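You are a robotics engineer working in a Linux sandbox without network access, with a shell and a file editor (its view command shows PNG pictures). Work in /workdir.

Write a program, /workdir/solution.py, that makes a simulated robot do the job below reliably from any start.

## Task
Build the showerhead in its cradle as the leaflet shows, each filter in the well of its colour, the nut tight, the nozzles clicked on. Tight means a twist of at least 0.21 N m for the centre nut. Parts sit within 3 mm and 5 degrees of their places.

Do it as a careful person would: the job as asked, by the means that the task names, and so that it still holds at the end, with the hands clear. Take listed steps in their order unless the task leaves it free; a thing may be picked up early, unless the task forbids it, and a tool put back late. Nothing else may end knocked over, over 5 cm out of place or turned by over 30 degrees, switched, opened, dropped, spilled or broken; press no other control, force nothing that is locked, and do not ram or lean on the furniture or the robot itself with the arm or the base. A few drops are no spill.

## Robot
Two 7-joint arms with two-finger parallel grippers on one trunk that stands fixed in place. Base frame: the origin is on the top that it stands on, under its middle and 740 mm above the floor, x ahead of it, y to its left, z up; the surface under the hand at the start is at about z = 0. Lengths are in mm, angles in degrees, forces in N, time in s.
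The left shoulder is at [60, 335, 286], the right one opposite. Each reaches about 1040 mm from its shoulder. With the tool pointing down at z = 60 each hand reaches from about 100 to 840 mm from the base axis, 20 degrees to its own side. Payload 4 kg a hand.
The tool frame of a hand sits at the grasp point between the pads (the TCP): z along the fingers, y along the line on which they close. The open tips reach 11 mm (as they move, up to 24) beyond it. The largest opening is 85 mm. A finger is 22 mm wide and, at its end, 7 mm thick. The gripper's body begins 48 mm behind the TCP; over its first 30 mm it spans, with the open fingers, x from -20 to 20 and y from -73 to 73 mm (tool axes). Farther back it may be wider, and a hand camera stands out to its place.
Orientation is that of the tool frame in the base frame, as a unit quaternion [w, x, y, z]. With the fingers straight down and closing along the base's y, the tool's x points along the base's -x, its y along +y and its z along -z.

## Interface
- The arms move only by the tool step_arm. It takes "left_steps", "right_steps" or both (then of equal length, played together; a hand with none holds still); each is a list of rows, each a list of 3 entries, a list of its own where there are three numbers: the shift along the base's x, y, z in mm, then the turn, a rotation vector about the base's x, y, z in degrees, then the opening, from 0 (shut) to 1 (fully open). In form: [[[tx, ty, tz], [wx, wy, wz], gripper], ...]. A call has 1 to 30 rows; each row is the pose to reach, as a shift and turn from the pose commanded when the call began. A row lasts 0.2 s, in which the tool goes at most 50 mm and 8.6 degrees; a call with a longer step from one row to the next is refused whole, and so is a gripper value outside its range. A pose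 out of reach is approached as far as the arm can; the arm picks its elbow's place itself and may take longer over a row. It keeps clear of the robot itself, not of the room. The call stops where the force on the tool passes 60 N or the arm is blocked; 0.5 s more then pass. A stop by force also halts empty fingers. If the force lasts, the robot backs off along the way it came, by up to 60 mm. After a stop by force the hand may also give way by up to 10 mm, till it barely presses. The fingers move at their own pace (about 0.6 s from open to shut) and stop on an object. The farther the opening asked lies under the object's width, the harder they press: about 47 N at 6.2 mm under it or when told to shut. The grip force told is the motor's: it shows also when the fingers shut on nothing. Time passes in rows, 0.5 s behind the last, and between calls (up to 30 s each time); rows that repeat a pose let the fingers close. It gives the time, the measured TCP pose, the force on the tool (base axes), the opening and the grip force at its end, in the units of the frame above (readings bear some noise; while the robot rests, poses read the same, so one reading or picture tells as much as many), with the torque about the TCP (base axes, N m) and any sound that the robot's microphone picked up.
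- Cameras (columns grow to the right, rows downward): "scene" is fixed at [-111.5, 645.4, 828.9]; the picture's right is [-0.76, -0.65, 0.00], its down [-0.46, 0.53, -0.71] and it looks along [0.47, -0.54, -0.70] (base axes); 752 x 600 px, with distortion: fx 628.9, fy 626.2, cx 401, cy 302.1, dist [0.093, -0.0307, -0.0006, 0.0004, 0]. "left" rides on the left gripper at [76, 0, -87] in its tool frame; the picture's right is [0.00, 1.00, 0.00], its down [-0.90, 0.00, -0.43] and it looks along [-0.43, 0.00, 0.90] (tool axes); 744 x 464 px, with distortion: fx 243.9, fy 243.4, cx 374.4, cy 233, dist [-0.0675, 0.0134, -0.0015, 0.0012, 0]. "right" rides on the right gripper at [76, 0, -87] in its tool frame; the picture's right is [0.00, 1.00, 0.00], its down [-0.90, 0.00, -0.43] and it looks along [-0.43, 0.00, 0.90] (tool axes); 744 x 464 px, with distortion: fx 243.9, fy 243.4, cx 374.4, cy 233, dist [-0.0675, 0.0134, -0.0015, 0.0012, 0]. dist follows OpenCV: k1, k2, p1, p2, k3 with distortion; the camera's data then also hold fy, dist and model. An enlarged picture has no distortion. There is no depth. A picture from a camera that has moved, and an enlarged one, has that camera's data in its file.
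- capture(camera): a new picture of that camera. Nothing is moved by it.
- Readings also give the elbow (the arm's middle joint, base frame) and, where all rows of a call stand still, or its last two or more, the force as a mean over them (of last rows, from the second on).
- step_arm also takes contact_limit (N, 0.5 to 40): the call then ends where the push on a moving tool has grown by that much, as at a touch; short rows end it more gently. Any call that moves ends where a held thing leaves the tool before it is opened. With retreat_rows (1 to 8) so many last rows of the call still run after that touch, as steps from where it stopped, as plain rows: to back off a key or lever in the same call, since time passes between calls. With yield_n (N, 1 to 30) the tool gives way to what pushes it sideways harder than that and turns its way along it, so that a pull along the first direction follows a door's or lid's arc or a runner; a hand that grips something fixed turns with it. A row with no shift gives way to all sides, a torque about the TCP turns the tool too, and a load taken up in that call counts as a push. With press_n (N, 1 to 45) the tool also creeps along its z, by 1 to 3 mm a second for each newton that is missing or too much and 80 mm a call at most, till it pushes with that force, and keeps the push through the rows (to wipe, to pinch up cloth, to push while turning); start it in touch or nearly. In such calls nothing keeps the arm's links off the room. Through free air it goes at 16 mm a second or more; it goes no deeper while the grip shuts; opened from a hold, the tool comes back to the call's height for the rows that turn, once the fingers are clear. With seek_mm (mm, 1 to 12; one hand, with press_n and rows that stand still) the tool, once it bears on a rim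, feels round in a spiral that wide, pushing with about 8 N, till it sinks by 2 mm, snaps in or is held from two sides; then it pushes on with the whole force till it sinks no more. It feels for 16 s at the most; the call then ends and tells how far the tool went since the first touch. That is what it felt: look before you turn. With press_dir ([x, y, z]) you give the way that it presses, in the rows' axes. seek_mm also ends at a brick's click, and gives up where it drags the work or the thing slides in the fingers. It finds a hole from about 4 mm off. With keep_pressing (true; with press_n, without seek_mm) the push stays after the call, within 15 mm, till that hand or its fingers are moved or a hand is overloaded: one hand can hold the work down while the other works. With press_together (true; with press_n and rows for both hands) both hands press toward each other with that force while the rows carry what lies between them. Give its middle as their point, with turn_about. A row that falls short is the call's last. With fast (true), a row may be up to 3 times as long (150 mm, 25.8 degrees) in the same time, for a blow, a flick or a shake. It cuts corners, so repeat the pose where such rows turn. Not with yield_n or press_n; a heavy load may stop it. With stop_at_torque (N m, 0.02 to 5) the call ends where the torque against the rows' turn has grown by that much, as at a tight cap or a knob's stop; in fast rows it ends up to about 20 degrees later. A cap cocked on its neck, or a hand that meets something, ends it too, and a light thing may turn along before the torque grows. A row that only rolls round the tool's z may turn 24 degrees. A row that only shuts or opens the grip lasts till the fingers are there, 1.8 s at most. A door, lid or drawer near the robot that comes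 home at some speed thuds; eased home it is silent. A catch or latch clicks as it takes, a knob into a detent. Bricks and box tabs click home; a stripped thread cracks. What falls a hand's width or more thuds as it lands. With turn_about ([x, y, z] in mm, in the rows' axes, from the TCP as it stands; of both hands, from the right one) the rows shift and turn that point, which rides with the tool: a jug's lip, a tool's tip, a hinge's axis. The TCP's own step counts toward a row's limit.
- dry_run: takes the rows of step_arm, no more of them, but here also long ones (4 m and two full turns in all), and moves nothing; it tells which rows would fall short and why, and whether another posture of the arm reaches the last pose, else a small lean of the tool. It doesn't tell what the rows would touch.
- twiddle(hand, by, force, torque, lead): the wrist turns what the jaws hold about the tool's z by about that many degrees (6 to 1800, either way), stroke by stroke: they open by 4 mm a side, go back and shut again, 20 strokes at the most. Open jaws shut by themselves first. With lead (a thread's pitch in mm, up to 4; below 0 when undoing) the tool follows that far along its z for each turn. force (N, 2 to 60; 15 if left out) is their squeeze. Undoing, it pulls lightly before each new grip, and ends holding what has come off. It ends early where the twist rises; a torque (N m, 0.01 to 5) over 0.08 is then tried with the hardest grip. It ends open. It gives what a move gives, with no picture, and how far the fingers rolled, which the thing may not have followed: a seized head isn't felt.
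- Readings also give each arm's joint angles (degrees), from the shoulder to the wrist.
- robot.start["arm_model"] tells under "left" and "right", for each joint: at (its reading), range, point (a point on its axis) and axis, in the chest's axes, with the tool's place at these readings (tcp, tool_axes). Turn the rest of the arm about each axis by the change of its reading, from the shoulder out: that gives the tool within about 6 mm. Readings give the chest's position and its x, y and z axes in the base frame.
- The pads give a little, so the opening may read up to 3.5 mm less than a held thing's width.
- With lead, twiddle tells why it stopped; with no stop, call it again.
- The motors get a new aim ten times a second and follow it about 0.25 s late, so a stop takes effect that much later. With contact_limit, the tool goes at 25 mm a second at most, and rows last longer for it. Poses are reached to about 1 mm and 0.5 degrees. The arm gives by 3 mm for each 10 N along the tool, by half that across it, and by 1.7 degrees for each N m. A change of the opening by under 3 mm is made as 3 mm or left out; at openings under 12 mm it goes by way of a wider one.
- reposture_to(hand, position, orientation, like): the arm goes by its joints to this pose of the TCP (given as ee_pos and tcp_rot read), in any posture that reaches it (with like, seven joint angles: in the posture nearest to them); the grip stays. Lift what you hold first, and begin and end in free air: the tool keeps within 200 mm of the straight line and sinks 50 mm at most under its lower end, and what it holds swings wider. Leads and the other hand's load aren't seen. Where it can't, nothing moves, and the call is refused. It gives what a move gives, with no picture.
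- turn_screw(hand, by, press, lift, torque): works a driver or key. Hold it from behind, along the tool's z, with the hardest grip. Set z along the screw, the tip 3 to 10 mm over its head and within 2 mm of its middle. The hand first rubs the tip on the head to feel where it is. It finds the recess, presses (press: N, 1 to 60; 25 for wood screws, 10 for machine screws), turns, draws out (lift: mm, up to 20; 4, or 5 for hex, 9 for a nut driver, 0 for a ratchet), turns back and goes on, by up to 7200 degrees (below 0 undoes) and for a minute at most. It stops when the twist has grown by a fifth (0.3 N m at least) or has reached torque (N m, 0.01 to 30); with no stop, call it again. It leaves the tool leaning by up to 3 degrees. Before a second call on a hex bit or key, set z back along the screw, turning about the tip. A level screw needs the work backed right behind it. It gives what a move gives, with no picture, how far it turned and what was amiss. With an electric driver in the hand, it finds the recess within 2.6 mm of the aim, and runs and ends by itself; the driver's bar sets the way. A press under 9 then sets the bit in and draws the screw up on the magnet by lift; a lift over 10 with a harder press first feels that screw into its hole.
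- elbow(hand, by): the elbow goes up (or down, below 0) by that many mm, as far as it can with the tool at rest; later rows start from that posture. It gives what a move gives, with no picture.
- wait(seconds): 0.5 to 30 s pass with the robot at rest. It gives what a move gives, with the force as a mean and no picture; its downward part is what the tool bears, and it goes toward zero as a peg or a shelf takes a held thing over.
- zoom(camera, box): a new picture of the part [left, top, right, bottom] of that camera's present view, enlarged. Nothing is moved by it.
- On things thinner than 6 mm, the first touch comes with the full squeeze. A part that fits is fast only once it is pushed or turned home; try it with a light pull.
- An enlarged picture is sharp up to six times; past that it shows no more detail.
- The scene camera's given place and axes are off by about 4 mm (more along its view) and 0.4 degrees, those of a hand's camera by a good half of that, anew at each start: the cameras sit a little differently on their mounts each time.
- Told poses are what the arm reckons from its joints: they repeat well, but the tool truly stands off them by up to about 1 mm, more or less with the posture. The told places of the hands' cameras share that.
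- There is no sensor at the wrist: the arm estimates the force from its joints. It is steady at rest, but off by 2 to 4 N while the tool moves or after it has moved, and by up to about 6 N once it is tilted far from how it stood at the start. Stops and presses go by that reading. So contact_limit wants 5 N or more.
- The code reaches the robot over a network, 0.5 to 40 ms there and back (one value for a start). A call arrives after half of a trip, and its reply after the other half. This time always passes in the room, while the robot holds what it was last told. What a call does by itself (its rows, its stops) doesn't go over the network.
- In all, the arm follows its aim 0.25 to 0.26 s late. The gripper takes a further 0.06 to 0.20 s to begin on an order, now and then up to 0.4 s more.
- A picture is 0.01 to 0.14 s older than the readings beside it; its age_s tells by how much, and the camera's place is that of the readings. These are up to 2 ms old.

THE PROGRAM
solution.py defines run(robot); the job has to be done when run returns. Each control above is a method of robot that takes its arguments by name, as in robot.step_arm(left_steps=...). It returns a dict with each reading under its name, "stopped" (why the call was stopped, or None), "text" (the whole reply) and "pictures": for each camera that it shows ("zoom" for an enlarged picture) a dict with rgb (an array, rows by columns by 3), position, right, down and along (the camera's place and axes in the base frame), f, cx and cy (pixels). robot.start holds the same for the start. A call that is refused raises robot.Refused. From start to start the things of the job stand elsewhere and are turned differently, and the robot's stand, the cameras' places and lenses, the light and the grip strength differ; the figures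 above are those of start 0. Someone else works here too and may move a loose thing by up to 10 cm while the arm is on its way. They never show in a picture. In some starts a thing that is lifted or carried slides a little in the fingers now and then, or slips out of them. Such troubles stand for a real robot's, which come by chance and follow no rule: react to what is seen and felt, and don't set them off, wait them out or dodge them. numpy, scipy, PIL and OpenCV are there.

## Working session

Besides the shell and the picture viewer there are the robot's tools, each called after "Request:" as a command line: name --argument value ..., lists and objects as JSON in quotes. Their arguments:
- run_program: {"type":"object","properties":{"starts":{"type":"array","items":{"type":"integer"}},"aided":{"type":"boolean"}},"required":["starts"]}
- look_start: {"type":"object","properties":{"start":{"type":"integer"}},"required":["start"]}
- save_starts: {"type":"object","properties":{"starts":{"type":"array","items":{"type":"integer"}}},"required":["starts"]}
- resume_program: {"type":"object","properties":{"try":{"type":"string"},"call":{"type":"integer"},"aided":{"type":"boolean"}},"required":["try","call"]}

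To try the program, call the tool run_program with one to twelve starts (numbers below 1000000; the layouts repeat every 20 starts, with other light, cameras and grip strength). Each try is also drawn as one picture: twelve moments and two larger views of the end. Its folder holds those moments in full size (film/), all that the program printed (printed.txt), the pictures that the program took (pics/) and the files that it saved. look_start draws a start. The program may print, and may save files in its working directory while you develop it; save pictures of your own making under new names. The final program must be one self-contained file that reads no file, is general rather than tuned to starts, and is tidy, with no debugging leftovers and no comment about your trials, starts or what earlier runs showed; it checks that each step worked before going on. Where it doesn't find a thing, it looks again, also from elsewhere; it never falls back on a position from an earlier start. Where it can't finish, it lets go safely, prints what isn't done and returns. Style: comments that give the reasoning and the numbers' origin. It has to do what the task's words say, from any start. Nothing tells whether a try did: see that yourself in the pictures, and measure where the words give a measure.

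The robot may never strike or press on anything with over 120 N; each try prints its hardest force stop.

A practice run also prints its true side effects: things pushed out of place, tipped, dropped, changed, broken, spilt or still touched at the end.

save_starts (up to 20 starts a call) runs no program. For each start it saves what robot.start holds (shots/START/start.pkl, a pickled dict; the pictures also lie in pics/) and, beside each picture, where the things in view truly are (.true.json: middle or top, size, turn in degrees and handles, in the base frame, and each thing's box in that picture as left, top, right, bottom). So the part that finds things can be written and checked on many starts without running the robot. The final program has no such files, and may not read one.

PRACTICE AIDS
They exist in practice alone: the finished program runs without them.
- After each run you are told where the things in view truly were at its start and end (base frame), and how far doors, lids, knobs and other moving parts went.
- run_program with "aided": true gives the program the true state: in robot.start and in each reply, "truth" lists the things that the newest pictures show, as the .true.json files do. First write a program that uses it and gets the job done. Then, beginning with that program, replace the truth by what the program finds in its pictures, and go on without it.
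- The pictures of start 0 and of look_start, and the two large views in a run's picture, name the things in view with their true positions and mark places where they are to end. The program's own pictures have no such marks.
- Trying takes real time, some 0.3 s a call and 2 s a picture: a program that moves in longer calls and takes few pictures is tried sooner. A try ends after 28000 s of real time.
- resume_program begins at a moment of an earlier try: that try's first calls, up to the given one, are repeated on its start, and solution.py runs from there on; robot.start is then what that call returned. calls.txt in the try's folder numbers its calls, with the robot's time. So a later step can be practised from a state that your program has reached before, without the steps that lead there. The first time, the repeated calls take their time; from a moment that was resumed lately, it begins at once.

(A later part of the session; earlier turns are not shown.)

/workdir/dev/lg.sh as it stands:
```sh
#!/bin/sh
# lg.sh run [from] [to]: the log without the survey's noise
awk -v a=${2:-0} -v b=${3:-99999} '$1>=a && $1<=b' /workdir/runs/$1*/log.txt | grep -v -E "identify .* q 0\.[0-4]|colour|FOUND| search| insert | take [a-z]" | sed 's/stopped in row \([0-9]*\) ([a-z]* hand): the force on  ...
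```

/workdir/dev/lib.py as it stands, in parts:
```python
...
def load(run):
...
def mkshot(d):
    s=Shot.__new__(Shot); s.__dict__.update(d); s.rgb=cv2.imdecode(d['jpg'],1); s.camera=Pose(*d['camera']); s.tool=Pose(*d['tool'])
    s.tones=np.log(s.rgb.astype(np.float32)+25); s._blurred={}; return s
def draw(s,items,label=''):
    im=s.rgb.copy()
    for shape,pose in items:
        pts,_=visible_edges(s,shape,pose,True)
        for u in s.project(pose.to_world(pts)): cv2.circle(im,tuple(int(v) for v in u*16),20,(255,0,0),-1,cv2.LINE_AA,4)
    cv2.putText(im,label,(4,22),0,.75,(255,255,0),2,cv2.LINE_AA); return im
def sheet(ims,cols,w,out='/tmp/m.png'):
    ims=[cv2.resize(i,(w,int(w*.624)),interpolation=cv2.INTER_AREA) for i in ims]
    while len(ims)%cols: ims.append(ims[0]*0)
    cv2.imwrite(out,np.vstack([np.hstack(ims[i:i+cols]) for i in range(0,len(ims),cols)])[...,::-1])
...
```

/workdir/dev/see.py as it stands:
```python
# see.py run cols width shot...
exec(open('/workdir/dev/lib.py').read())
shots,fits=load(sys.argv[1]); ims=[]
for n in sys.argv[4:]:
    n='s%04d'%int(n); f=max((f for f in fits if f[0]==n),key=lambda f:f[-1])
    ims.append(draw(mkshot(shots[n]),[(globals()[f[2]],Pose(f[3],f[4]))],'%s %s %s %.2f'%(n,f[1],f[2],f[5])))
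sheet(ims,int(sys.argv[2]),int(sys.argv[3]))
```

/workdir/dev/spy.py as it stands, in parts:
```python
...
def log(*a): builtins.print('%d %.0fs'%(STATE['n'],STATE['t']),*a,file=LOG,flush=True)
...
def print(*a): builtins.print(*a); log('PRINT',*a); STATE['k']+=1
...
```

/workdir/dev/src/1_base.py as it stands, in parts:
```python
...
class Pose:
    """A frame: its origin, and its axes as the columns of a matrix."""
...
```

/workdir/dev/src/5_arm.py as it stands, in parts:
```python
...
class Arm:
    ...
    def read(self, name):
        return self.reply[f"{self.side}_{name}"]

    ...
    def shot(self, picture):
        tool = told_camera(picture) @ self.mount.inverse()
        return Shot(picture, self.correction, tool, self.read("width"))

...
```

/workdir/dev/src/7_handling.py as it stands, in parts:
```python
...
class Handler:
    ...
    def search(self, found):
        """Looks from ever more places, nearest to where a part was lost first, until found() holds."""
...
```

```bash
cd /workdir; for n in $(seq 220 231); do echo == $n; grep -E "(measure_carrier|check) (PLATE)|measure_carrier BODY" runs/021_start$n/log.txt | sed 's/ fit s[0-9]*//; s/\[ */[/; s/  */ /g' | awk '{for(i=1;i<=NF;i++){if($i=="yaw")y=$(i+1); if($i=="q")q=$(i+1)}; if($4=="BODY"){b=y} else {printf "%s:%.1f(%.2f) ", $1, ((y-b+720)%60), q}} END{print ""}'; done
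```

```text
== 220
292:29.6(0.63) 303:29.6(0.62) 349:29.1(0.65) 389:29.5(0.66) 430:29.7(0.62) 468:29.3(0.68) 507:29.1(0.68) 531:29.5(0.65) 
== 221
191:30.0(0.68) 202:30.0(0.68) 247:29.6(0.69) 269:29.7(0.70) 337:30.1(0.71) 374:30.1(0.72) 410:30.5(0.66) 455:30.4(0.67) 
== 222
301:30.1(0.71) 312:30.1(0.72) 361:28.3(0.68) 400:28.4(0.72) 440:28.9(0.74) 476:28.9(0.75) 519:29.4(0.67) 555:29.4(0.69) 
== 223
229:29.9(0.72) 242:29.7(0.65) 287:28.1(0.66) 328:28.2(0.66) 363:29.0(0.48) 401:28.1(0.70) 425:28.3(0.63) 448:28.5(0.68) 476:25.7(0.26) 495:25.5(0.26) 514:31.5(0.26) 533:32.2(0.30) 552:31.5(0.29) 
== 224
297:29.7(0.70) 308:29.7(0.70) 353:28.8(0.67) 399:28.9(0.71) 443:29.0(0.73) 466:29.2(0.73) 487:29.5(0.61) 526:29.5(0.64) 552:30.6(0.22) 572:26.2(0.22) 
== 225
290:30.1(0.68) 303:30.1(0.68) 354:14.1(0.63) 380:13.9(0.32) 399:13.8(0.32) 418:13.8(0.32) 437:13.9(0.31) 456:13.7(0.32) 475:13.8(0.31) 
== 226
269:30.0(0.69) 305:30.1(0.71) 390:30.3(0.70) 432:30.5(0.71) 455:30.3(0.73) 494:31.5(0.49) 499:33.0(0.33) 518:32.1(0.33) 537:31.5(0.34) 
== 227
227:29.9(0.70) 238:29.9(0.69) 
== 228
206:30.1(0.71) 273:30.1(0.71) 318:28.8(0.70) 355:29.1(0.72) 378:29.1(0.75) 415:29.2(0.73) 437:29.3(0.66) 522:29.6(0.66) 
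== 229
210:30.0(0.66) 221:29.9(0.70) 268:29.3(0.67) 290:29.4(0.68) 327:29.6(0.72) 394:30.0(0.72) 399:30.0(0.72) 420:30.0(0.72) 425:30.0(0.72) 448:30.1(0.72) 453:30.1(0.71) 458:30.1(0.71) 478:30.2(0.71) 483:30.2(0.72) 488:30.2(0.72) 508:30.2(0.72) 513:30.2(0.72) 518:30.2(0.72) 538:30.3(0.72) 543:30.2(0.72) 548:30.3(0.71) 
== 230
312:29.9(0.71) 327:30.0(0.69) 383:29.3(0.70) 405:29.3(0.71) 446:29.3(0.67) 469:29.1(0.70) 514:29.5(0.65) 568:29.8(0.65) 
== 231
216:30.1(0.68) 
```

```bash
cd /workdir; python3 dev/see.py 021_start223 2 744 342 463 467 476; sed -n '450,475p' runs/021_start223/trace.txt | cut -c1-260 | sed 's/\[[-0-9., ]*\] \[\]$//'
```

```text
450 step_arm {'left_steps': (4, [0.1, -0.1, -10.2], [0.0, -0.0, -0.0], 0.0), 'contact_limit': 8} -> 684.7 [351.5, -18.6, 94.6] [-0.7, 1.3, 1.0] 20.0 44.9 [44.2, 35.1, -8.3, 101.7, 6.6, 43.8, -25.3] ["stopped in row 4 (left hand): the force on the tool changed 
451 step_arm {'left_steps': (3, [0.0, 0.0, -2.5], [0.0, 0.0, 0.0], 0.0)} -> 685.8 [351.4, -18.6, 94.6] [-0.4, 1.5, 5.7] 20.0 45.1 
452 step_arm {'left_steps': (3, [0.1, 0.0, -2.5], [0.0, 0.0, 0.0], 0.0)} -> 686.9 [351.6, -18.8, 94.5] [-2.1, 3.3, 10.2] 20.0 44.5 
453 step_arm {'left_steps': (3, [-0.2, 0.4, -2.6], [0.0, 0.0, 0.0], 0.0)} -> 688.0 [351.6, -18.8, 94.5] [-2.4, 4.1, 16.2] 20.0 44.6 
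454 step_arm {'left_steps': (3, [-0.3, 0.5, -2.5], [0.0, 0.0, 0.0], 0.0)} -> 689.1 [351.6, -18.8, 94.4] [-2.6, 3.0, 19.7] 20.0 45.0 
455 step_arm {'left_steps': (3, [-0.3, 0.4, -2.6], [0.0, 0.0, 0.0], 0.0)} -> 690.2 [352.0, -19.4, 93.6] [-1.6, 3.4, 22.1] 19.6 44.8 
456 step_arm {'left_steps': (3, [-0.5, 0.9, -3.1], [0.0, 0.0, 0.0], 0.0)} -> 691.4 [352.0, -19.3, 91.2] [-0.8, 2.3, 24.2] 19.6 44.7 
457 step_arm {'left_steps': (3, [-0.4, 0.7, -4.2], [0.0, 0.0, 0.0], 0.0)} -> 692.5 [352.5, -19.6, 89.2] [-0.6, 2.4, 27.4] 19.6 44.5 
458 step_arm {'left_steps': (3, [-0.8, 0.9, -2.5], [0.0, 0.0, 0.0], 0.0)} -> 693.5 [352.6, -19.4, 88.2] [-0.5, 1.4, 29.5] 19.6 44.8 
459 step_arm {'left_steps': (3, [-0.9, 0.7, -2.5], [0.0, 0.0, 0.0], 0.0)} -> 694.7 [352.5, -19.5, 86.5] [1.8, 0.6, 32.5] 19.6 44.6 
460 step_arm {'left_steps': (2, [4.6, -5.6, 16.8], [-0.0, 0.1, 0.3], 0.0)} -> 695.6 [352.5, -19.4, 86.6] [1.1, 0.1, 0.6] 19.6 43.9 
461 step_arm {'left_steps': (2, [0.0, 0.0, 0.0], [0.0, 0.0, 0.0], 28.0)} -> 696.7 [352.6, -19.5, 86.5] [1.4, 0.5, 0.9] 28.4 0.0 
462 step_arm {'left_steps': (4, [0.2, -0.0, 45.0], [0.0, 0.0, 0.0], 28.0)} -> 698.0 [352.6, -19.4, 131.3] [0.7, 0.6, 0.4] 28.4 0.1 
463 zoom {'camera': 'left', 'box': [314, 203, 438, 281]} -> 
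464 dry_run {'left_steps': (7, [5.2, -2.7, -40.6], [11.5, 11.6, 32.7], 28.0)} -> ['every row is in reach']
465 step_arm {'left_steps': (3, [9.8, -5.1, 1.6], [7.6, 6.1, 19.7], 38.0)} -> 706.6 [362.3, -24.8, 132.6] [1.4, -0.4, 1.5] 38.3 0.0 
466 step_arm {'left_steps': (3, [6.6, -3.4, 1.2], [3.7, 5.3, 13.1], 38.0)} -> 707.8 [369.2, -27.7, 133.9] [1.1, 0.4, 1.4] 38.3 0.1 
467 zoom {'camera': 'left', 'box': [316, 200, 440, 278]} -> 
468 step_arm {'left_steps': (2, [-4.3, 2.2, -16.1], [0.0, -0.0, 0.0], 38.0)} -> 709.4 [364.3, -25.8, 117.4] [1.7, -0.9, 1.6] 38.3 0.0 
469 step_arm {'left_steps': (6, [-6.9, 3.6, -26.7], [0.0, 0.0, 0.0], 38.0), 'contact_limit': 10} -> 711.1 [357.7, -21.9, 90.8] [1.8, -0.2, 1.8] 38.3 0.1 
470 step_arm {'left_steps': (2, [0.0, 0.0, 0.0], [0.0, 0.0, 0.0], 0.0)} -> 712.2 [357.6, -22.1, 90.9] [2.0, 0.2, 1.9] 20.0 45.3 
471 step_arm {'left_steps': (2, [3.0, -1.6, 11.5], [0.0, 0.0, 0.0], 0.0)} -> 713.1 [360.5, -24.1, 102.3] [1.2, 0.2, -2.2] 20.0 45.0 
472 dry_run {'left_steps': (7, [-9.2, 5.2, -13.6], [-11.5, -11.9, -32.9], 0.0)} -> ['every row is in reach']
473 step_arm {'left_steps': (3, [-5.5, 3.1, 3.2], [-6.0, -7.8, -19.8], 0.0)} -> 714.4 [355.2, -21.4, 107.3] [1.8, 0.1, 0.3] 20.0 44.8 
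474 step_arm {'left_steps': (3, [-3.7, 2.2, 1.7], [-5.3, -3.8, -13.2], 0.0)} -> 715.5 [351.5, -18.5, 108.6] [1.4, 0.3, 1.1] 20.0 44.6 
475 zoom {'camera': 'left', 'box': [305, 233, 448, 321]} -> 
```

View /tmp/m.png

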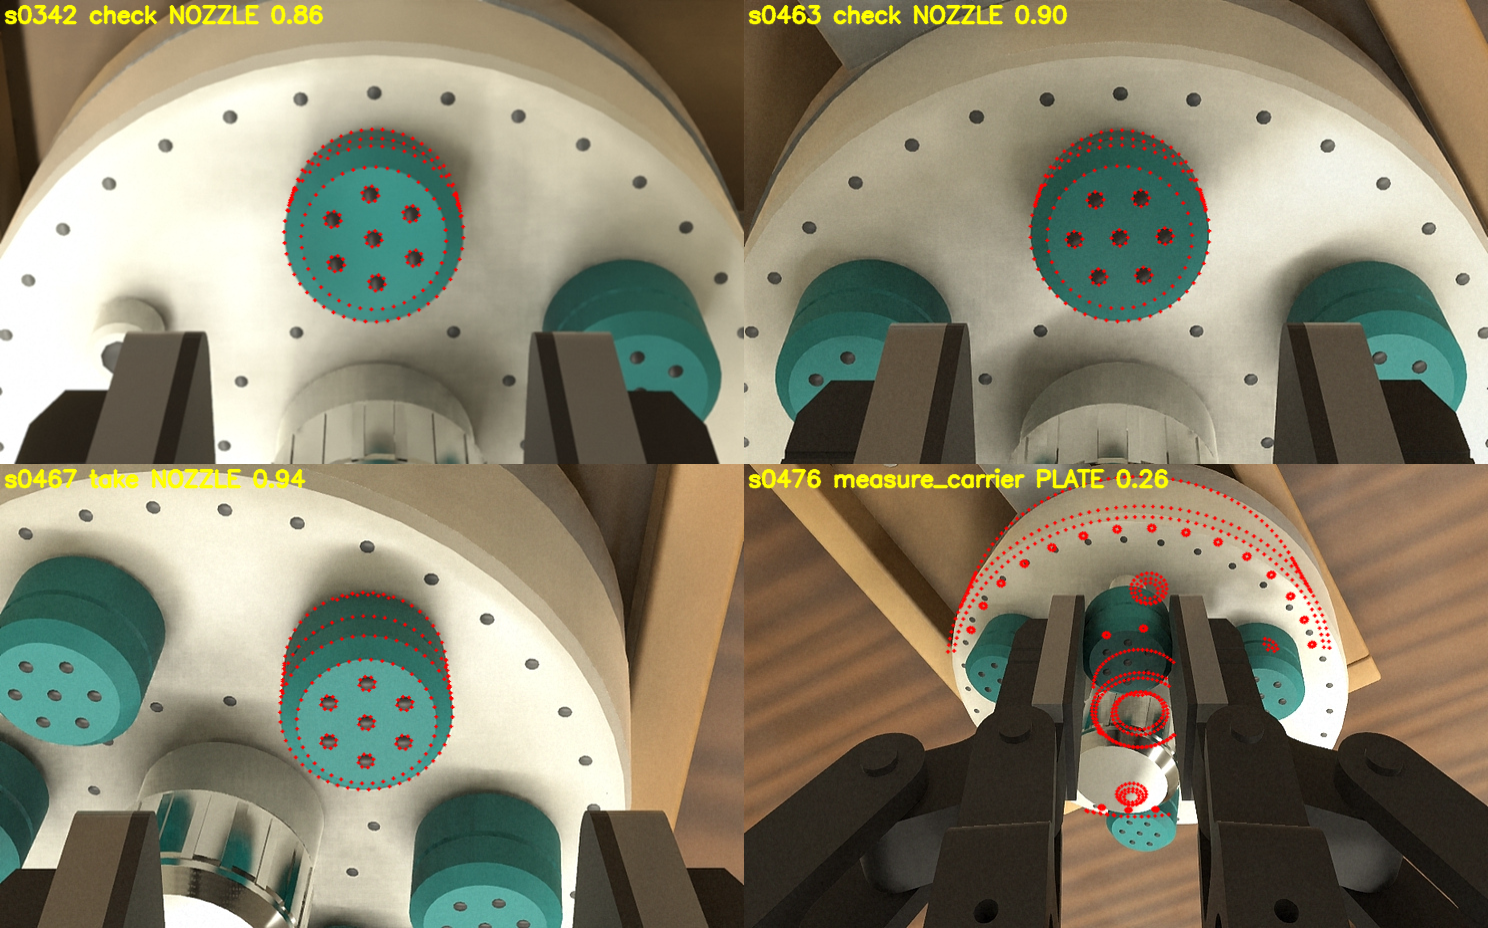

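```bash
cd /workdir; echo == 226; dev/lg.sh 021_start226 485 502; echo == 220; dev/lg.sh 021_start220 529 548;  echo == 229; dev/lg.sh 021_start229 326 430; echo == 224; dev/lg.sh 021_start224 524 552
```

```text
== 226
485 710s chose the nozzle left cost 0.4 lean 0 head -60 open 38 [ 161. -201. 27.] failed 0
486 710s take NOZZLE [ 159.4 -201.1 0.1] tilt 0.0 yaw 18.3 q 0.92 
486 710s take NOZZLE [ 159.4 -201.1 13.8] tilt 179.9 yaw 38.4 q 0.52 
488 713s touch 10 [159.9, -201.1, 26.2] 38.1
492 719s chose the showerhead left cost 2.0 lean 0 head 214 open 0 [240. -70. 88.] failed 0
493 719s measure_grip NOZZLE [240.4 -69.8 80.7] tilt 0.2 yaw -67.6 q 0.77 grip [-1. 0.1 26.7] swing -0.1
494 719s measure_carrier PLATE [270.2 -50. 37.1] tilt 0.2 yaw 35.2 q 0.49 
496 722s touch 8 stop4 [239.6, -71.9, 95.3] 19.5
498 723s measure_grip NOZZLE [240.4 -71.6 79.8] tilt 0.2 yaw -67.5 q 0.80 grip [-1.1 0.1 26.7] swing -0.0
499 723s measure_carrier PLATE [268.9 -52. 35.2] tilt 0.2 yaw 36.7 q 0.33 
499 723s PRINT nozzle: the showerhead cannot be made out; trying again
499 723s recover
501 724s measure_grip NOZZLE [240.2 -71.2 109.8] tilt 0.2 yaw -67.4 q 0.79 grip [-1.1 0. 26.7] swing -0.1
501 724s set_down
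== 220
529 749s chose the showerhead left cost 0.5 lean 0 head -37 open 0 [348. -21. 88.] failed 0
530 749s measure_grip NOZZLE [347.3 -20.1 80.4] tilt 0.5 yaw 30.9 q 0.82 grip [-0.1 0.1 26.8] swing 0.2
531 749s measure_carrier PLATE [319.7 1.1 38.7] tilt 0.3 yaw 23.6 q 0.65 
533 752s touch 8 stop4 [349.1, -20.5, 94.3] 19.6
533 752s push_home nozzle nozzle
542 762s press 9 calls; off goal [ 1.1 -0.9 -1.3] peak [-2.6, -0.1, 28.4]
545 765s check NOZZLE [350.6 -21.7 64.9] tilt 2.1 yaw 73.1 q 0.38 
545 765s check NOZZLE [348. -20.2 59.6] tilt 6.0 yaw 56.0 q 0.32 
545 765s setback in push_home the nozzle is not to be seen on its seat
545 765s PRINT nozzle: the nozzle is not to be seen on its seat; trying again
545 765s recover
547 768s elbow left [184.1, 151.0, 646.0] [-129.5, -31.1, -175.1, 99.6, -3.7, 49.5, -7.4]
548 770s chose a place to look from left cost 0.2 lean 0 head -45 open 85 [322. 7. 190.] failed 0
548 770s look_over left
== 229
326 566s measure_grip NOZZLE [240.1 68.6 81.3] tilt 0.3 yaw 103.2 q 0.76 grip [-0.3 0. 26. ] swing -0.2
327 566s measure_carrier PLATE [271. 49.3 38.5] tilt 0.1 yaw 29.5 q 0.72 
329 569s touch 8 stop4 [240.6, 67.1, 94.6] 20.0
329 569s push_home nozzle nozzle
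337 578s press 8 calls; off goal [ 0.9 -0.6 -0.5] peak [-0.2, 3.7, 27.1]
340 580s check NOZZLE [238.5 67.5 61. ] tilt 3.1 yaw 65.5 q 0.36 
340 580s check NOZZLE [238.9 67.5 61.3] tilt 4.3 yaw 65.1 q 0.39 
340 580s setback in push_home the nozzle is not to be seen on its seat
340 580s PRINT nozzle: the nozzle is not to be seen on its seat; trying again
340 580s recover
342 583s chose a place to look from left cost 0.3 lean 0 head -45 open 85 [213. 95. 190.] failed 0
342 583s look_over left
344 583s look_over left 
347 583s identify NOZZLE [209.3 85.2 56.3] tilt 104.4 yaw -148.1 q 0.55 (14.7s)
349 616s chose a place to look from left cost 0.3 lean 0 head -45 open 85 [153. 135. 250.] failed 0
349 616s look_over left
351 616s look_over left 
353 616s identify NOZZLE [201.3 -0.1 8.5] tilt 90.3 yaw -90.6 q 0.58 (14.8s)
355 636s chose a place to look from left cost 0.5 lean 0 head -45 open 85 [122. 28. 280.] failed 0
355 636s look_over left
356 636s look_over left 
359 636s identify NOZZLE [200.3 104.9 18. ] tilt 90.1 yaw -90.2 q 0.50 (13.9s)
360 636s identify NOZZLE [200.8 -9.5 5. ] tilt 83.3 yaw 25.7 q 0.63 (14.1s)
362 682s chose a place to look from left cost 0.4 lean 0 head -45 open 85 [342. 28. 280.] failed 0
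362 682s look_over left
363 682s look_over left 
365 682s identify NOZZLE [481.1 62.8 4.5] tilt 105.3 yaw -16.2 q 0.50 (11.0s)
366 682s identify NOZZLE [216.6 -20. 11.4] tilt 88.8 yaw 139.5 q 0.57 (14.2s)
367 682s identify NOZZLE [222. 118.9 21.6] tilt 112.8 yaw 82.6 q 0.69 (10.0s)
369 682s setback in begin_best no hand can get to a place to look from
371 736s chose a place to look from left cost 0.4 lean 0 head 0 open 85 [330. 250. 280.] failed 0
371 736s look_over left
372 736s look_over left 
375 736s identify NOZZLE [267.7 131.7 106.8] tilt 61.8 yaw 131.3 q 0.53 (14.0s)
376 736s identify NOZZLE [324.3 77. 37.6] tilt 66.2 yaw 150.9 q 0.51 (14.2s)
378 736s identify NOZZLE [304. 94.8 18.6] tilt 46.6 yaw -108.2 q 0.53 (14.0s)
378 736s setback in begin_best no hand can get to a place to look from
380 796s chose a place to look from left cost 0.2 lean 0 head -45 open 85 [ 342. -222. 280.] failed 0
380 796s look_over left
382 796s identify NOZZLE [208.9 43.8 10.7] tilt 90.0 yaw 118.7 q 0.90 (1.0s)
383 796s identify NOZZLE [200.3 148.5 10. ] tilt 90.0 yaw -141.6 q 0.64 
385 803s chose the nozzle left cost 0.2 lean 0 head -60 open 38 [ 293. -263. 27.] failed 0
386 803s take NOZZLE [ 290.7 -265.3 1.4] tilt 0.0 yaw -9.3 q 0.91 
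386 803s take NOZZLE [ 290.8 -265.3 15.1] tilt 180.0 yaw -17.7 q 0.50 
388 806s touch 10 [290.9, -264.8, 26.7] 38.1
392 812s chose the showerhead left cost 0.5 lean 0 head -31 open 0 [240. 68. 88.] failed 0
393 812s measure_grip NOZZLE [240.2 67.3 81.7] tilt 1.0 yaw 20.0 q 0.72 grip [ 0.3 0.1 25.7] swing -0.6
394 812s measure_carrier PLATE [271.1 48.8 38.4] tilt 0.2 yaw 29.9 q 0.72 
396 815s touch 8 stop3 [240.9, 67.1, 104.6] 19.7
398 816s measure_grip NOZZLE [237.4 67.3 79.8] tilt 0.7 yaw 9.4 q 0.42 grip [-2.3 0.2 27.6] swing -1.3
398 816s measure_grip NOZZLE [239.4 66.1 83.1] tilt 3.4 yaw 0.3 q 0.40 grip [ 0. 0.2 24.3] swing -4.1
399 816s measure_carrier PLATE [270.6 48.7 38.6] tilt 0.2 yaw 29.9 q 0.72 
401 819s touch 8 stop3 [241.1, 65.6, 104.4] 19.7
403 820s measure_grip NOZZLE [236.5 67.6 79.5] tilt 1.6 yaw -5.5 q 0.39 grip [-5.4 -0. 30.2] swing -2.8
403 820s measure_grip NOZZLE [242.5 64.7 87.2] tilt 2.0 yaw -23.6 q 0.42 grip [ 1.1 -0.6 22.3] swing 0.8
403 820s set_down
405 824s chose a free spot on the table left cost 0.4 lean 0 head -40 open 0 [269. 180. 22.] failed 0
406 824s measure_grip NOZZLE [267. 181.2 9.5] tilt 7.7 yaw -49.0 q 0.81 grip [-1.7 0.1 24.8] swing 8.4
407 826s touch 7 [268.6, 180.1, 29.2] 19.7
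411 832s chose the nozzle left cost 0.1 lean 0 head -41 open 38 [270. 179. 28.] failed 0
412 832s take NOZZLE [267.6 181.6 0.8] tilt 0.2 yaw -48.8 q 0.88 
412 832s take NOZZLE [267.5 181.6 14.4] tilt 179.7 yaw -38.1 q 0.53 
414 836s touch 10 [267.5, 182.0, 27.4] 38.3
418 840s chose the showerhead left cost 0.6 lean 0 head -30 open 0 [240. 67. 90.] failed 0
419 840s measure_grip NOZZLE [240.2 66.4 81.5] tilt 0.5 yaw -37.5 q 0.76 grip [ 0.4 0. 26.8] swing -0.4
420 840s measure_carrier PLATE [271. 48.7 38.4] tilt 0.3 yaw 29.9 q 0.72 
421 842s HEARD snap
422 843s touch 8 stop3 [240.1, 66.6, 105.4] 20.0
424 844s measure_grip NOZZLE [238.7 67.2 80.8] tilt 2.1 yaw -47.4 q 0.46 grip [-1.4 0.1 27.6] swing 2.1
424 844s measure_grip NOZZLE [239. 67.3 82. ] tilt 7.5 yaw -37.6 q 0.76 grip [-1.1 -0. 26.4] swing 7.5
425 844s measure_carrier PLATE [270.9 48.6 38.3] tilt 0.3 yaw 29.9 q 0.72 
427 847s touch 8 stop2 [238.0, 68.4, 104.9] 20.0
429 848s measure_grip NOZZLE [238.7 67. 81.7] tilt 5.3 yaw -37.6 q 0.80 grip [-2.1 0.2 26. ] swing 12.7
429 848s set_down
== 224
524 877s chose the showerhead left cost 0.4 lean 0 head -30 open 0 [303. 82. 89.] failed 0
525 877s measure_grip NOZZLE [302.8 82.1 81. ] tilt 0.2 yaw 30.5 q 0.76 grip [ 0.3 0. 27.1] swing -0.3
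526 877s measure_carrier PLATE [272.4 99. 37.9] tilt 0.1 yaw 30.4 q 0.64 
528 880s touch 8 stop4 [304.0, 81.0, 95.2] 19.6
528 880s push_home nozzle nozzle
536 889s press 8 calls; off goal [ 0.8 -0.7 -1.2] peak [-0.4, 2.8, 30.5]
539 891s check NOZZLE [305.3 80.2 66.1] tilt 0.9 yaw 62.3 q 0.29 
539 891s check NOZZLE [303.1 81.5 64.7] tilt 16.1 yaw 34.0 q 0.90 
539 891s setback in push_home the nozzle has missed its seat
539 891s PRINT nozzle: the nozzle has missed its seat; trying again
539 891s recover
542 901s chose the nozzle left cost 26.8 lean 0 head -1 open 38 [310. 78. 91.] failed 0
543 901s take NOZZLE [303. 81.7 64.6] tilt 16.2 yaw 34.1 q 0.90 
543 901s take NOZZLE [306.3 79.8 77.5] tilt 163.7 yaw 26.3 q 0.49 
545 905s touch 10 [309.8, 78.4, 90.0] 38.4
550 910s chose the showerhead left cost 0.5 lean 0 head -30 open 0 [304. 81. 89.] failed 0
551 910s measure_grip NOZZLE [303.1 80.9 82.3] tilt 0.4 yaw 3.2 q 0.80 grip [-0.5 0. 26.7] swing -0.3
552 910s measure_carrier PLATE [268.8 99.9 36.3] tilt 0.1 yaw 31.5 q 0.22 
552 910s PRINT nozzle: the showerhead cannot be made out; trying again
552 910s recover
```

```bash
cd /workdir; cat > dev/see.py <<'E'
# see.py run cols width shot...   (a shot may be run:shot)
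exec(open('/workdir/dev/lib.py').read())
C={}; ims=[]
for n in sys.argv[4:]:
    run=sys.argv[1]
    if ':' in n: a,n=n.split(':'); run=run.split('start')[0]+'start'+a
    if run not in C: C[run]=load(run)
    shots,fits=C[run]
    n='s%04d'%int(n); f=max((f for f in fits if f[0]==n),key=lambda f:f[-1])
    ims.append(draw(mkshot(shots[n]),[(globals()[f[2]],Pose(f[3],f[4]))],'%s %s %s %s %.2f'%(run[-3:],n,f[1],f[2],f[5])))
sheet(ims,int(sys.argv[2]),int(sys.argv[3]))
E
python3 dev/see.py 021_start226 2 700 494 499 220:545 229:340
```

```text
(no output)
```

View /tmp/m.png

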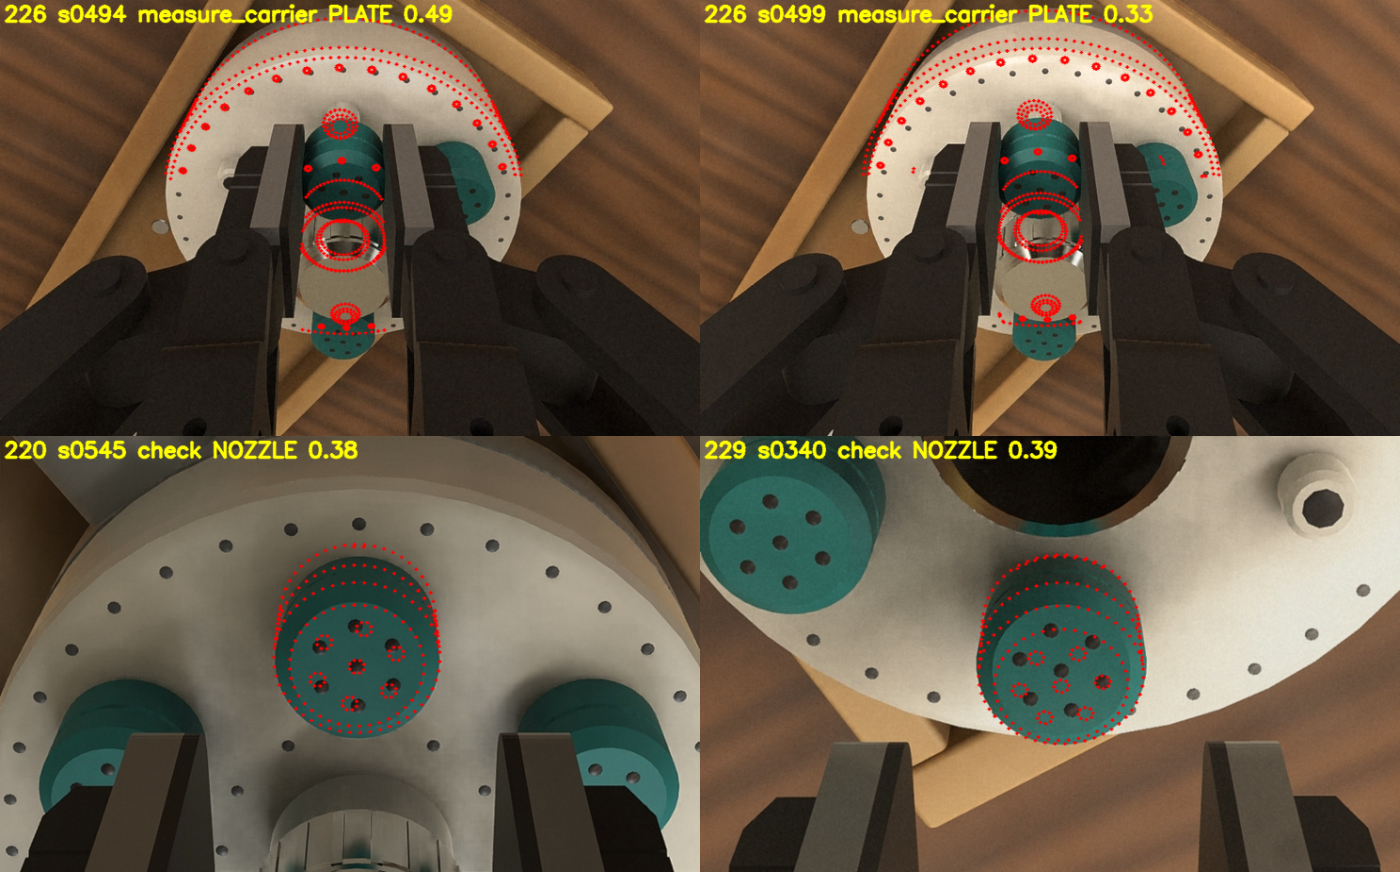

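```bash
cd /workdir; echo == 227; L=$(grep "fill nozzle" runs/021_start227/log.txt | head -1 | cut -d' ' -f1); grep FOUND runs/021_start227/log.txt; dev/lg.sh 021_start227 $L | head -40; echo == 231; grep -n -m3 "fell short" runs/021_start231/log.txt;  grep -n -m3 "fell short" runs/021_start228/log.txt; dev/lg.sh 021_start231 212 | head -12
```

```text
== 227
37 49s FOUND [('diffuser disc', [474.0, 239.0, -0.0]), ('mineral filter', [435.0, 346.0, 0.0]), ('post seal', [340.0, 369.0, 0.0]), ('nozzle', [171.0, 194.0, 0.0]), ('cotton filter', [398.0, 517.0, 0.0]), ('carbon filter', [331.0, 266.0, -0.0]), ('nozzle', [266.0, 279.0, -0.0]), ('nozzle', [240.0, 308.0, 0.0]), ('citrus filter', [423.0, 441.0, 0.0]), ('centre nut', [217.0, -47.0, -0.0]), ('spray plate', [29.0, 174.0, 1.0]), ('nozzle', [130.0, -201.0, 0.0]), ('nozzle', [197.0, -112.0, 0.0]), ('nozzle', [82.0, -63.0, 0.0])] (array([297.3, 127.1,  -0.5]), -44.9)
279 504s fill nozzle
281 508s chose the nozzle right cost 0.1 lean 0 head 75 open 38 [171. 194. 27.] failed 0
282 508s take NOZZLE [171.1 193.1 -0.1] tilt 0.1 yaw -7.0 q 0.92 
282 508s take NOZZLE [171.1 193.2 13.5] tilt 179.9 yaw -25.6 q 0.50 
282 508s PRINT nozzle: the nozzle is no longer where it was; trying again
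282 508s recover
285 511s chose a place to look from right cost 0.3 lean 0 head 90 open 85 [171. 154. 190.] failed 0
285 511s look_over right
287 511s identify NOZZLE [170.6 193. -0.1] tilt 0.1 yaw -7.0 q 0.91 
288 511s identify NOZZLE [170.7 192.9 -0. ] tilt 0.1 yaw -7.0 q 0.91 
288 511s identify NOZZLE [170.7 192.9 -0.1] tilt 0.3 yaw -7.0 q 0.91 (3.3s)
288 511s look_over right 
290 511s identify NOZZLE [170.7 192.9 -0.1] tilt 0.0 yaw -6.9 q 0.91 
290 511s identify NOZZLE [170.1 191.5 -0.7] tilt 5.8 yaw 52.9 q 0.91 (3.6s)
292 525s chose the nozzle right cost 0.1 lean 0 head 81 open 38 [171. 194. 26.] failed 0
293 525s take NOZZLE [170.8 193. 0.1] tilt 0.0 yaw 53.1 q 0.92 
293 525s take NOZZLE [170.9 193.9 14.3] tilt 176.2 yaw 40.4 q 0.45 
293 525s PRINT nozzle: the nozzle is no longer where it was; trying again
293 525s recover
296 528s chose a place to look from right cost 0.2 lean 0 head 90 open 85 [170. 152. 190.] failed 0
296 528s look_over right
298 528s identify NOZZLE [170.6 193.1 -0.1] tilt 0.1 yaw -7.0 q 0.91 
299 528s identify NOZZLE [170.5 193. -0. ] tilt 0.1 yaw -6.9 q 0.91 
299 528s identify NOZZLE [170. 191.6 -0.9] tilt 5.7 yaw 52.9 q 0.92 (3.4s)
299 528s look_over right 
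301 528s identify NOZZLE [170.5 193. -0.2] tilt 0.1 yaw -7.0 q 0.91 
301 528s identify NOZZLE [171. 191.6 -0.6] tilt 5.7 yaw 113.2 q 0.92 (3.5s)
303 543s chose the nozzle right cost 0.5 lean 0 head 65 open 38 [170. 194. 26.] failed 0
304 543s take NOZZLE [170.9 193.1 0. ] tilt 0.1 yaw 113.2 q 0.91 
304 543s take NOZZLE [170.9 193.1 13.5] tilt 179.7 yaw 84.0 q 0.50 
304 543s PRINT nozzle: the nozzle is no longer where it was; trying again
304 543s recover
307 546s chose a place to look from right cost 0.4 lean 0 head 90 open 85 [171. 152. 190.] failed 0
307 546s look_over right
309 546s identify NOZZLE [170.9 193. -0.1] tilt 0.1 yaw -7.0 q 0.91 
310 546s identify NOZZLE [170.7 193. -0.1] tilt 0.1 yaw -7.0 q 0.92 
310 546s identify NOZZLE [170.2 191.6 -0.9] tilt 5.4 yaw 52.8 q 0.92 (3.3s)
312 556s chose the nozzle right cost 0.1 lean 0 head 81 open 38 [171. 194. 26.] failed 0
313 556s take NOZZLE [170.8 193.2 -0. ] tilt 0.1 yaw 53.1 q 0.91 
313 556s take NOZZLE [170.7 193.2 13.5] tilt 179.7 yaw 74.4 q 0.52 
== 231
186:178 224s   setback in push_home the right arm fell short
187:178 224s PRINT diffuser disc: the right arm fell short; trying again
344:495 704s   setback in begin_best the left arm fell short
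345:495 704s   setback in insert the left arm fell short
346:495 704s PRINT nozzle: the left arm fell short; trying again
213 270s touch 8 stop18 [320.8, -49.9, 87.6] 25.5
213 270s push_home spray plate spray plate
216 272s check PLATE [320.9 -49.9 37.7] tilt 0.0 yaw 35.5 q 0.68 
216 272s fill centre nut
216 272s setback in begin_best no hand can get to the centre nut
216 272s PRINT centre nut: no hand can get to the centre nut; trying again
216 272s recover
216 272s setback in begin_best no hand can get to the centre nut
216 272s PRINT centre nut: no hand can get to the centre nut; trying again
216 272s recover
216 272s setback in begin_best no hand can get to the centre nut
216 272s PRINT centre nut: no hand can get to the centre nut; trying again
```

```bash
cd /workdir; grep -h "colour" runs/021_start227/log.txt | tail -12; python3 - <<'E'
import glob,re,numpy as np,collections
D=collections.defaultdict(list)
for f in glob.glob('/workdir/runs/0[12]*/log.txt'):
    for l in open(f):
        m=re.search(r'colour (\w+) r-g (\S+) b-g (\S+) g (\S+) (\w+)',l)
        if m: D[m[1],m[5] if m[5] in('read_wells','g') else 'p'].append([float(m[i]) for i in(2,3,4)])
for k,v in sorted(D.items()):
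    v=np.array(v); print(k,len(v),np.percentile(v,[0,5,50,95,100],axis=0).T.round(2).tolist())
E
grep FOUND runs/021_start231/log.txt;  sed -n '170,181p' runs/021_start231/trace.txt | cut -c1-400; sed -n '491,497p' runs/021_start228/trace.txt | cut -c1-500
```

```text
290 511s   colour teal r-g -0.40 b-g -0.14 g 119 identify
293 525s   colour green r-g -0.28 b-g -0.14 g 91 take
298 528s   colour green r-g -0.36 b-g -0.16 g 103 identify
299 528s   colour green r-g -0.36 b-g -0.17 g 115 identify
299 528s   colour green r-g -0.38 b-g -0.16 g 127 identify
301 528s   colour green r-g -0.35 b-g -0.16 g 97 identify
301 528s   colour teal r-g -0.43 b-g -0.14 g 105 identify
304 543s   colour green r-g -0.29 b-g -0.13 g 98 take
309 546s   colour green r-g -0.36 b-g -0.16 g 97 identify
310 546s   colour green r-g -0.35 b-g -0.15 g 106 identify
310 546s   colour teal r-g -0.39 b-g -0.15 g 119 identify
313 556s   colour green r-g -0.29 b-g -0.14 g 93 take
('black', 'g') 19 [[0.01, 0.01, 0.03, 0.07, 0.08], [-0.11, -0.11, -0.07, 0.0, 0.01], [32.0, 32.9, 42.0, 54.1, 55.0]]
('black', 'p') 132 [[-0.1, 0.01, 0.18, 0.27, 0.29], [-0.47, -0.34, -0.19, 0.01, 0.19], [25.0, 39.0, 57.5, 73.0, 75.0]]
('blue', 'p') 58 [[-0.21, -0.2, -0.18, -0.09, -0.05], [0.25, 0.29, 0.37, 0.44, 0.47], [26.0, 51.2, 71.0, 93.45, 104.0]]
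('green', 'g') 19 [[-0.32, -0.3, -0.26, -0.21, -0.2], [-0.47, -0.46, -0.41, -0.33, -0.32], [114.0, 115.8, 144.0, 163.0, 163.0]]
('green', 'p') 69 [[-0.41, -0.38, -0.34, -0.25, -0.18], [-0.59, -0.57, -0.49, -0.15, -0.13], [63.0, 80.4, 124.0, 162.6, 196.0]]
('orange', 'g') 19 [[0.42, 0.43, 0.46, 0.5, 0.5], [-0.49, -0.47, -0.39, -0.35, -0.31], [82.0, 89.2, 114.0, 136.0, 136.0]]
('orange', 'p') 55 [[0.31, 0.33, 0.5, 0.57, 0.58], [-0.7, -0.65, -0.53, -0.23, -0.19], [35.0, 53.0, 93.0, 142.2, 147.0]]
('teal', 'p') 213 [[-0.68, -0.61, -0.52, -0.38, -0.12], [-0.17, -0.13, -0.08, 0.01, 0.14], [42.0, 73.0, 95.0, 120.0, 135.0]]
('white', 'g') 19 [[0.01, 0.01, 0.04, 0.06, 0.09], [-0.14, -0.14, -0.1, -0.03, -0.02], [138.0, 147.0, 191.0, 205.2, 207.0]]
('white', 'p') 204 [[0.0, 0.02, 0.14, 0.25, 0.3], [-0.42, -0.33, -0.16, -0.03, 0.09], [75.0, 79.15, 106.0, 217.85, 254.0]]
37 51s FOUND [('diffuser disc', [298.0, 264.0, -0.0]), ('spray plate', [374.0, -250.0, 1.0]), ('carbon filter', [382.0, 170.0, 0.0]), ('post seal', [238.0, 160.0, 0.0]), ('nozzle', [119.0, -198.0, 0.0]), ('nozzle', [187.0, -68.0, -0.0]), ('nozzle', [189.0, -249.0, 0.0]), ('nozzle', [243.0, -355.0, -0.0]), ('nozzle', [241.0, -232.0, -0.0]), ('nozzle', [218.0, 16.0, -0.0]), ('mineral filter', [163.0, 50.0, 0.0]), ('citrus filter', [222.0, -179.0, -0.0]), ('centre nut', [263.0, -112.0, 14.0]), ('cotton filter', [407.0, 224.0, 0.0])] (array([318.3, -49.8,  -0.1]), 0.2)
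170 step_arm {'right_steps': (3, [66.7, 69.4, -26.2], [-0.6, 0.6, -0.0], 0.0)} -> 213.6 [320.7, -49.8, 123.0] [-0.1, -1.7, 2.3] 23.4 47.2 [-107.0, -30.0, -138.6, 112.5, -26.7, 48.0, 29.5] ['head pan, tilt: [0.5, 65.4]']
171 zoom {'camera': 'right', 'box': [187, 158, 563, 392]} -> 
172 step_arm {'right_steps': (1, [-0.1, -0.1, -8.9], [-0.1, 0.1, -0.1], 0.0)} -> 214.6 [320.7, -50.3, 114.7] [-0.5, 0.8, 2.6] 23.4 46.9 [-107.5, -30.9, -139.1, 113.2, -27.7, 46.7, 30.5] ['head pan, tilt: [0.5, 65.4]']
173 step_arm {'right_steps': (17, [-0.1, 0.1, -50.0], [-0.0, 0.0, -0.1], 0.0), 'contact_limit': 8} -> 218.6 [321.1, -50.0, 71.2] [-0.3, -0.3, 2.6] 23.4 47.0 [-110.8, -35.6, -143.4, 115.6, -32.9, 40.0, 34.9] ['head pan, tilt: [0.5, 65.4]', "stopped in row 17 (right hand): the force on the tool changed by as much as was asked; the commanded pose now lies on the row's line, as far along as the tool g
174 step_arm {'right_steps': (2, [0.0, 0.0, 0.0], [0.0, 0.0, 0.0], 32.0)} -> 219.7 [319.9, -50.0, 71.2] [0.6, -0.9, 1.8] 32.5 0.1 [-110.7, -35.5, -143.4, 115.8, -32.9, 40.0, 34.9] ['head pan, tilt: [0.5, 65.4]']
175 step_arm {'right_steps': (4, [0.7, 0.4, 45.0], [0.0, 0.0, 0.0], 32.0)} -> 221.1 [321.2, -49.8, 116.5] [0.5, -0.7, 1.1] 32.5 0.0 [-106.9, -31.1, -138.3, 112.6, -27.9, 47.6, 30.6] ['head pan, tilt: [0.5, 65.4]']
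176 zoom {'camera': 'right', 'box': [226, 143, 524, 329]} -> 
177 step_arm {'right_steps': (3, [-1.0, -0.5, 0.0], [0.5, -0.8, -0.0], 0.0)} -> 222.5 [320.1, -50.3, 116.3] [0.9, -1.4, 0.7] 0.0 34.0 [-106.7, -30.7, -138.3, 113.5, -28.2, 46.5, 30.9] ['head pan, tilt: [0.5, 65.4]']
178 step_arm {'right_steps': (3, [0.0, 0.0, -31.0], [-0.0, -0.1, -0.0], 0.0)} -> 223.7 [320.0, -50.5, 106.7] [-9.1, -8.7, 53.2] 0.0 37.1 [-107.7, -31.2, -139.7, 114.8, -29.2, 44.0, 31.7] ['head pan, tilt: [0.5, 65.4]']
179 step_arm {'right_steps': (3, [0.0, 0.0, 30.0], [0.0, 0.0, 0.0], 0.0)} -> 224.8 [320.3, -50.6, 115.3] [-1.1, 0.3, 1.1] 0.0 34.1 [-106.4, -30.6, -138.2, 113.9, -28.1, 45.8, 30.7] ['head pan, tilt: [0.5, 65.4]']
180 dry_run {'right_steps': (3, [0.1, 0.4, -42.5], [-0.0, 0.0, -1.3], 0.0)} -> ['every row is in reach']
181 step_arm {'right_steps': (2, [0.1, 0.4, 2.5], [-0.0, 0.0, -1.3], 42.0)} -> 230.9 [320.4, -50.1, 117.6] [-0.4, -1.8, 2.1] 42.3 0.0 [-105.9, -30.5, -137.6, 113.6, -28.2, 46.3, 29.3] ['head pan, tilt: [0.5, 65.4]']
491 dry_run {'left_steps': (19, [277.1, 260.5, 49.9], [0.1, -0.0, 119.0], 0.0)} -> ['left hand would fall short: row 4, 5 (row 4: the arm would meet the other arm; short by 54.0 mm and 0.0 degrees; another posture of the arm reaches the last pose)']
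492 dry_run {'left_steps': (20, [277.1, 260.5, 49.9], [0.1, -0.0, 119.0], 0.0)} -> ['left hand would fall short: row 3, 4, 5, 6 (row 3: the arm would meet the other arm; short by 8.0 mm and 0.0 degrees; another posture of the arm reaches the last pose)']
493 dry_run {'left_steps': (20, [277.1, 260.5, 49.9], [0.1, -0.0, 119.0], 0.0)} -> ['every row is in reach']
494 elbow {'hand': 'left', 'by': 200} -> 702.5 [74.3, -179.4, 39.3] [-0.2, 1.3, -0.4] 19.6 45.6 [80.1, 46.2, -13.1, 92.5, 13.8, 42.7, 50.3] ['left hand out of reach, approached as far as the arm can: row 1']
495 step_arm {'left_steps': (20, [230.2, 139.7, 244.3], [0.0, -0.0, 59.5], 0.0)} -> 704.4 [74.2, -178.7, 260.3] [0.0, 1.5, 0.7] 19.6 46.0 [78.3, 30.5, -17.0, 75.5, 8.9, 75.2, 54.5] ['left hand out of reach, approached as far as the arm can: row 7 (row 7: the arm would meet the other arm; short by 23.0 mm and 0.0 degrees)']
496 zoom {'camera': 'left', 'box': [305, 232, 445, 319]} -> 
497 dry_run {'left_steps': (22, [96.0, 79.0, -232.7], [-0.1, 0.3, 29.9], 0.0)} -> ['left hand would fall short: row 1 (row 1: the arm would meet the other arm; short by 23.0 mm and 0.0 degrees; another posture of the arm reaches the last pose)']
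```

```bash
cd /workdir; grep -E "identify NUT" runs/021_start231/log.txt | awk '$(NF-1)>0.45'| cut -c1-120; dev/lg.sh 021_start231 166 190; python3 - <<'E'
import glob,re,numpy as np,collections
D=collections.defaultdict(list)
for f in glob.glob('/workdir/runs/0[12]*/log.txt'):
    last=None
    for l in open(f):
        m=re.search(r'fit s\d+ take (\w+)',l)
        if m: last=m[1]
        m=re.search(r'colour (\w+) r-g (\S+) b-g (\S+) g (\S+) take',l)
        if m: D[last,m[1]].append([float(m[i]) for i in(2,3,4)])
for k,v in sorted(D.items()):
    v=np.array(v); print(k,len(v),np.percentile(v,[0,50,100],axis=0).T.round(2).tolist())
E
```

```text
6 0s  fit s0006 identify NUT [384.  171.7  -0.1] tilt 0.0 yaw 0.6 q 0.48  (0.1s)
8 0s  fit s0008 identify NUT [396.4  75.8  -0. ] tilt 0.1 yaw -23.9 q 0.91  (0.1s)
32 42s  fit s0032 identify NUT [ 263.4 -111.7   13.5] tilt 90.0 yaw 172.9 q 0.60  (0.6s)
166 208s elbow right [152.1, 25.9, 491.1] [-107.4, -60.5, -163.9, 57.6, -15.5, 63.9, 17.3]
167 211s chose the showerhead right cost 0.1 lean 0 head 46 open 0 [320. -51. 72.] failed 0
168 211s measure_grip DIFFUSER [ 253.6 -119.4 120.5] tilt 0.8 yaw -26.1 q 0.70 grip [ 0.1 -0. 29.6] swing -0.9
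169 211s measure_carrier BODY [320.3 -50.2 -0.8] tilt 0.1 yaw 0.3 q 0.78 
171 214s measure_grip DIFFUSER [320.4 -49.7 93.5] tilt 0.3 yaw -28.0 q 0.67 grip [ 0.2 0. 29.5] swing -0.9
173 219s touch 8 stop17 [321.1, -50.0, 71.2] 23.4
173 219s push_home diffuser disc diffuser disc
176 221s check DIFFUSER [320.2 -50. 43.3] tilt 2.4 yaw 26.4 q 0.73 
178 224s setback in push_home the right arm fell short
178 224s PRINT diffuser disc: the right arm fell short; trying again
178 224s recover
181 231s chose the diffuser disc right cost 10.6 lean 0 head 45 open 42 [320. -50. 73.] failed 0
182 231s take DIFFUSER [320.1 -50. 43.5] tilt 2.7 yaw 26.3 q 0.73 
184 234s touch 10 [320.4, -49.9, 72.7] 42.3
188 238s chose the showerhead right cost 0.0 lean 0 head 46 open 0 [320. -51. 71.] failed 0
189 238s measure_grip DIFFUSER [ 254.4 -117.9 118.6] tilt 0.3 yaw 30.8 q 0.69 grip [-0.5 -0. 30.7] swing 2.5
190 238s measure_carrier BODY [320.3 -49.9 -0.5] tilt 0.2 yaw 0.1 q 0.79 
('DIFFUSER', 'black') 4 [[0.19, 0.22, 0.29], [-0.27, -0.22, -0.13], [60.0, 67.5, 73.0]]
('DIFFUSER', 'white') 15 [[0.14, 0.19, 0.22], [-0.37, -0.2, -0.11], [85.0, 102.0, 121.0]]
('FILTER', 'black') 22 [[0.01, 0.03, 0.11], [-0.11, -0.06, -0.01], [39.0, 55.0, 72.0]]
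('FILTER', 'green') 23 [[-0.39, -0.34, -0.18], [-0.59, -0.5, -0.38], [72.0, 129.0, 163.0]]
('FILTER', 'orange') 17 [[0.49, 0.53, 0.57], [-0.7, -0.54, -0.41], [73.0, 96.0, 119.0]]
('FILTER', 'white') 21 [[0.0, 0.04, 0.13], [-0.15, -0.1, -0.03], [76.0, 185.0, 254.0]]
('NOZZLE', 'green') 4 [[-0.32, -0.29, -0.28], [-0.15, -0.14, -0.13], [91.0, 95.5, 98.0]]
('NOZZLE', 'teal') 92 [[-0.68, -0.51, -0.25], [-0.15, -0.08, 0.03], [60.0, 91.0, 118.0]]
('NUT', 'black') 12 [[0.2, 0.26, 0.29], [-0.38, -0.31, -0.23], [45.0, 58.0, 67.0]]
('NUT', 'orange') 3 [[0.32, 0.33, 0.44], [-0.4, -0.36, -0.3], [41.0, 53.0, 57.0]]
('NUT', 'white') 1 [[0.04, 0.04, 0.04], [-0.13, -0.13, -0.13], [114.0, 114.0, 114.0]]
('PLATE', 'black') 1 [[0.21, 0.21, 0.21], [-0.2, -0.2, -0.2], [73.0, 73.0, 73.0]]
('PLATE', 'white') 20 [[0.08, 0.16, 0.27], [-0.3, -0.18, -0.11], [75.0, 107.5, 148.0]]
('SEAL', 'blue') 29 [[-0.21, -0.17, -0.09], [0.29, 0.34, 0.47], [26.0, 71.0, 93.0]]
```

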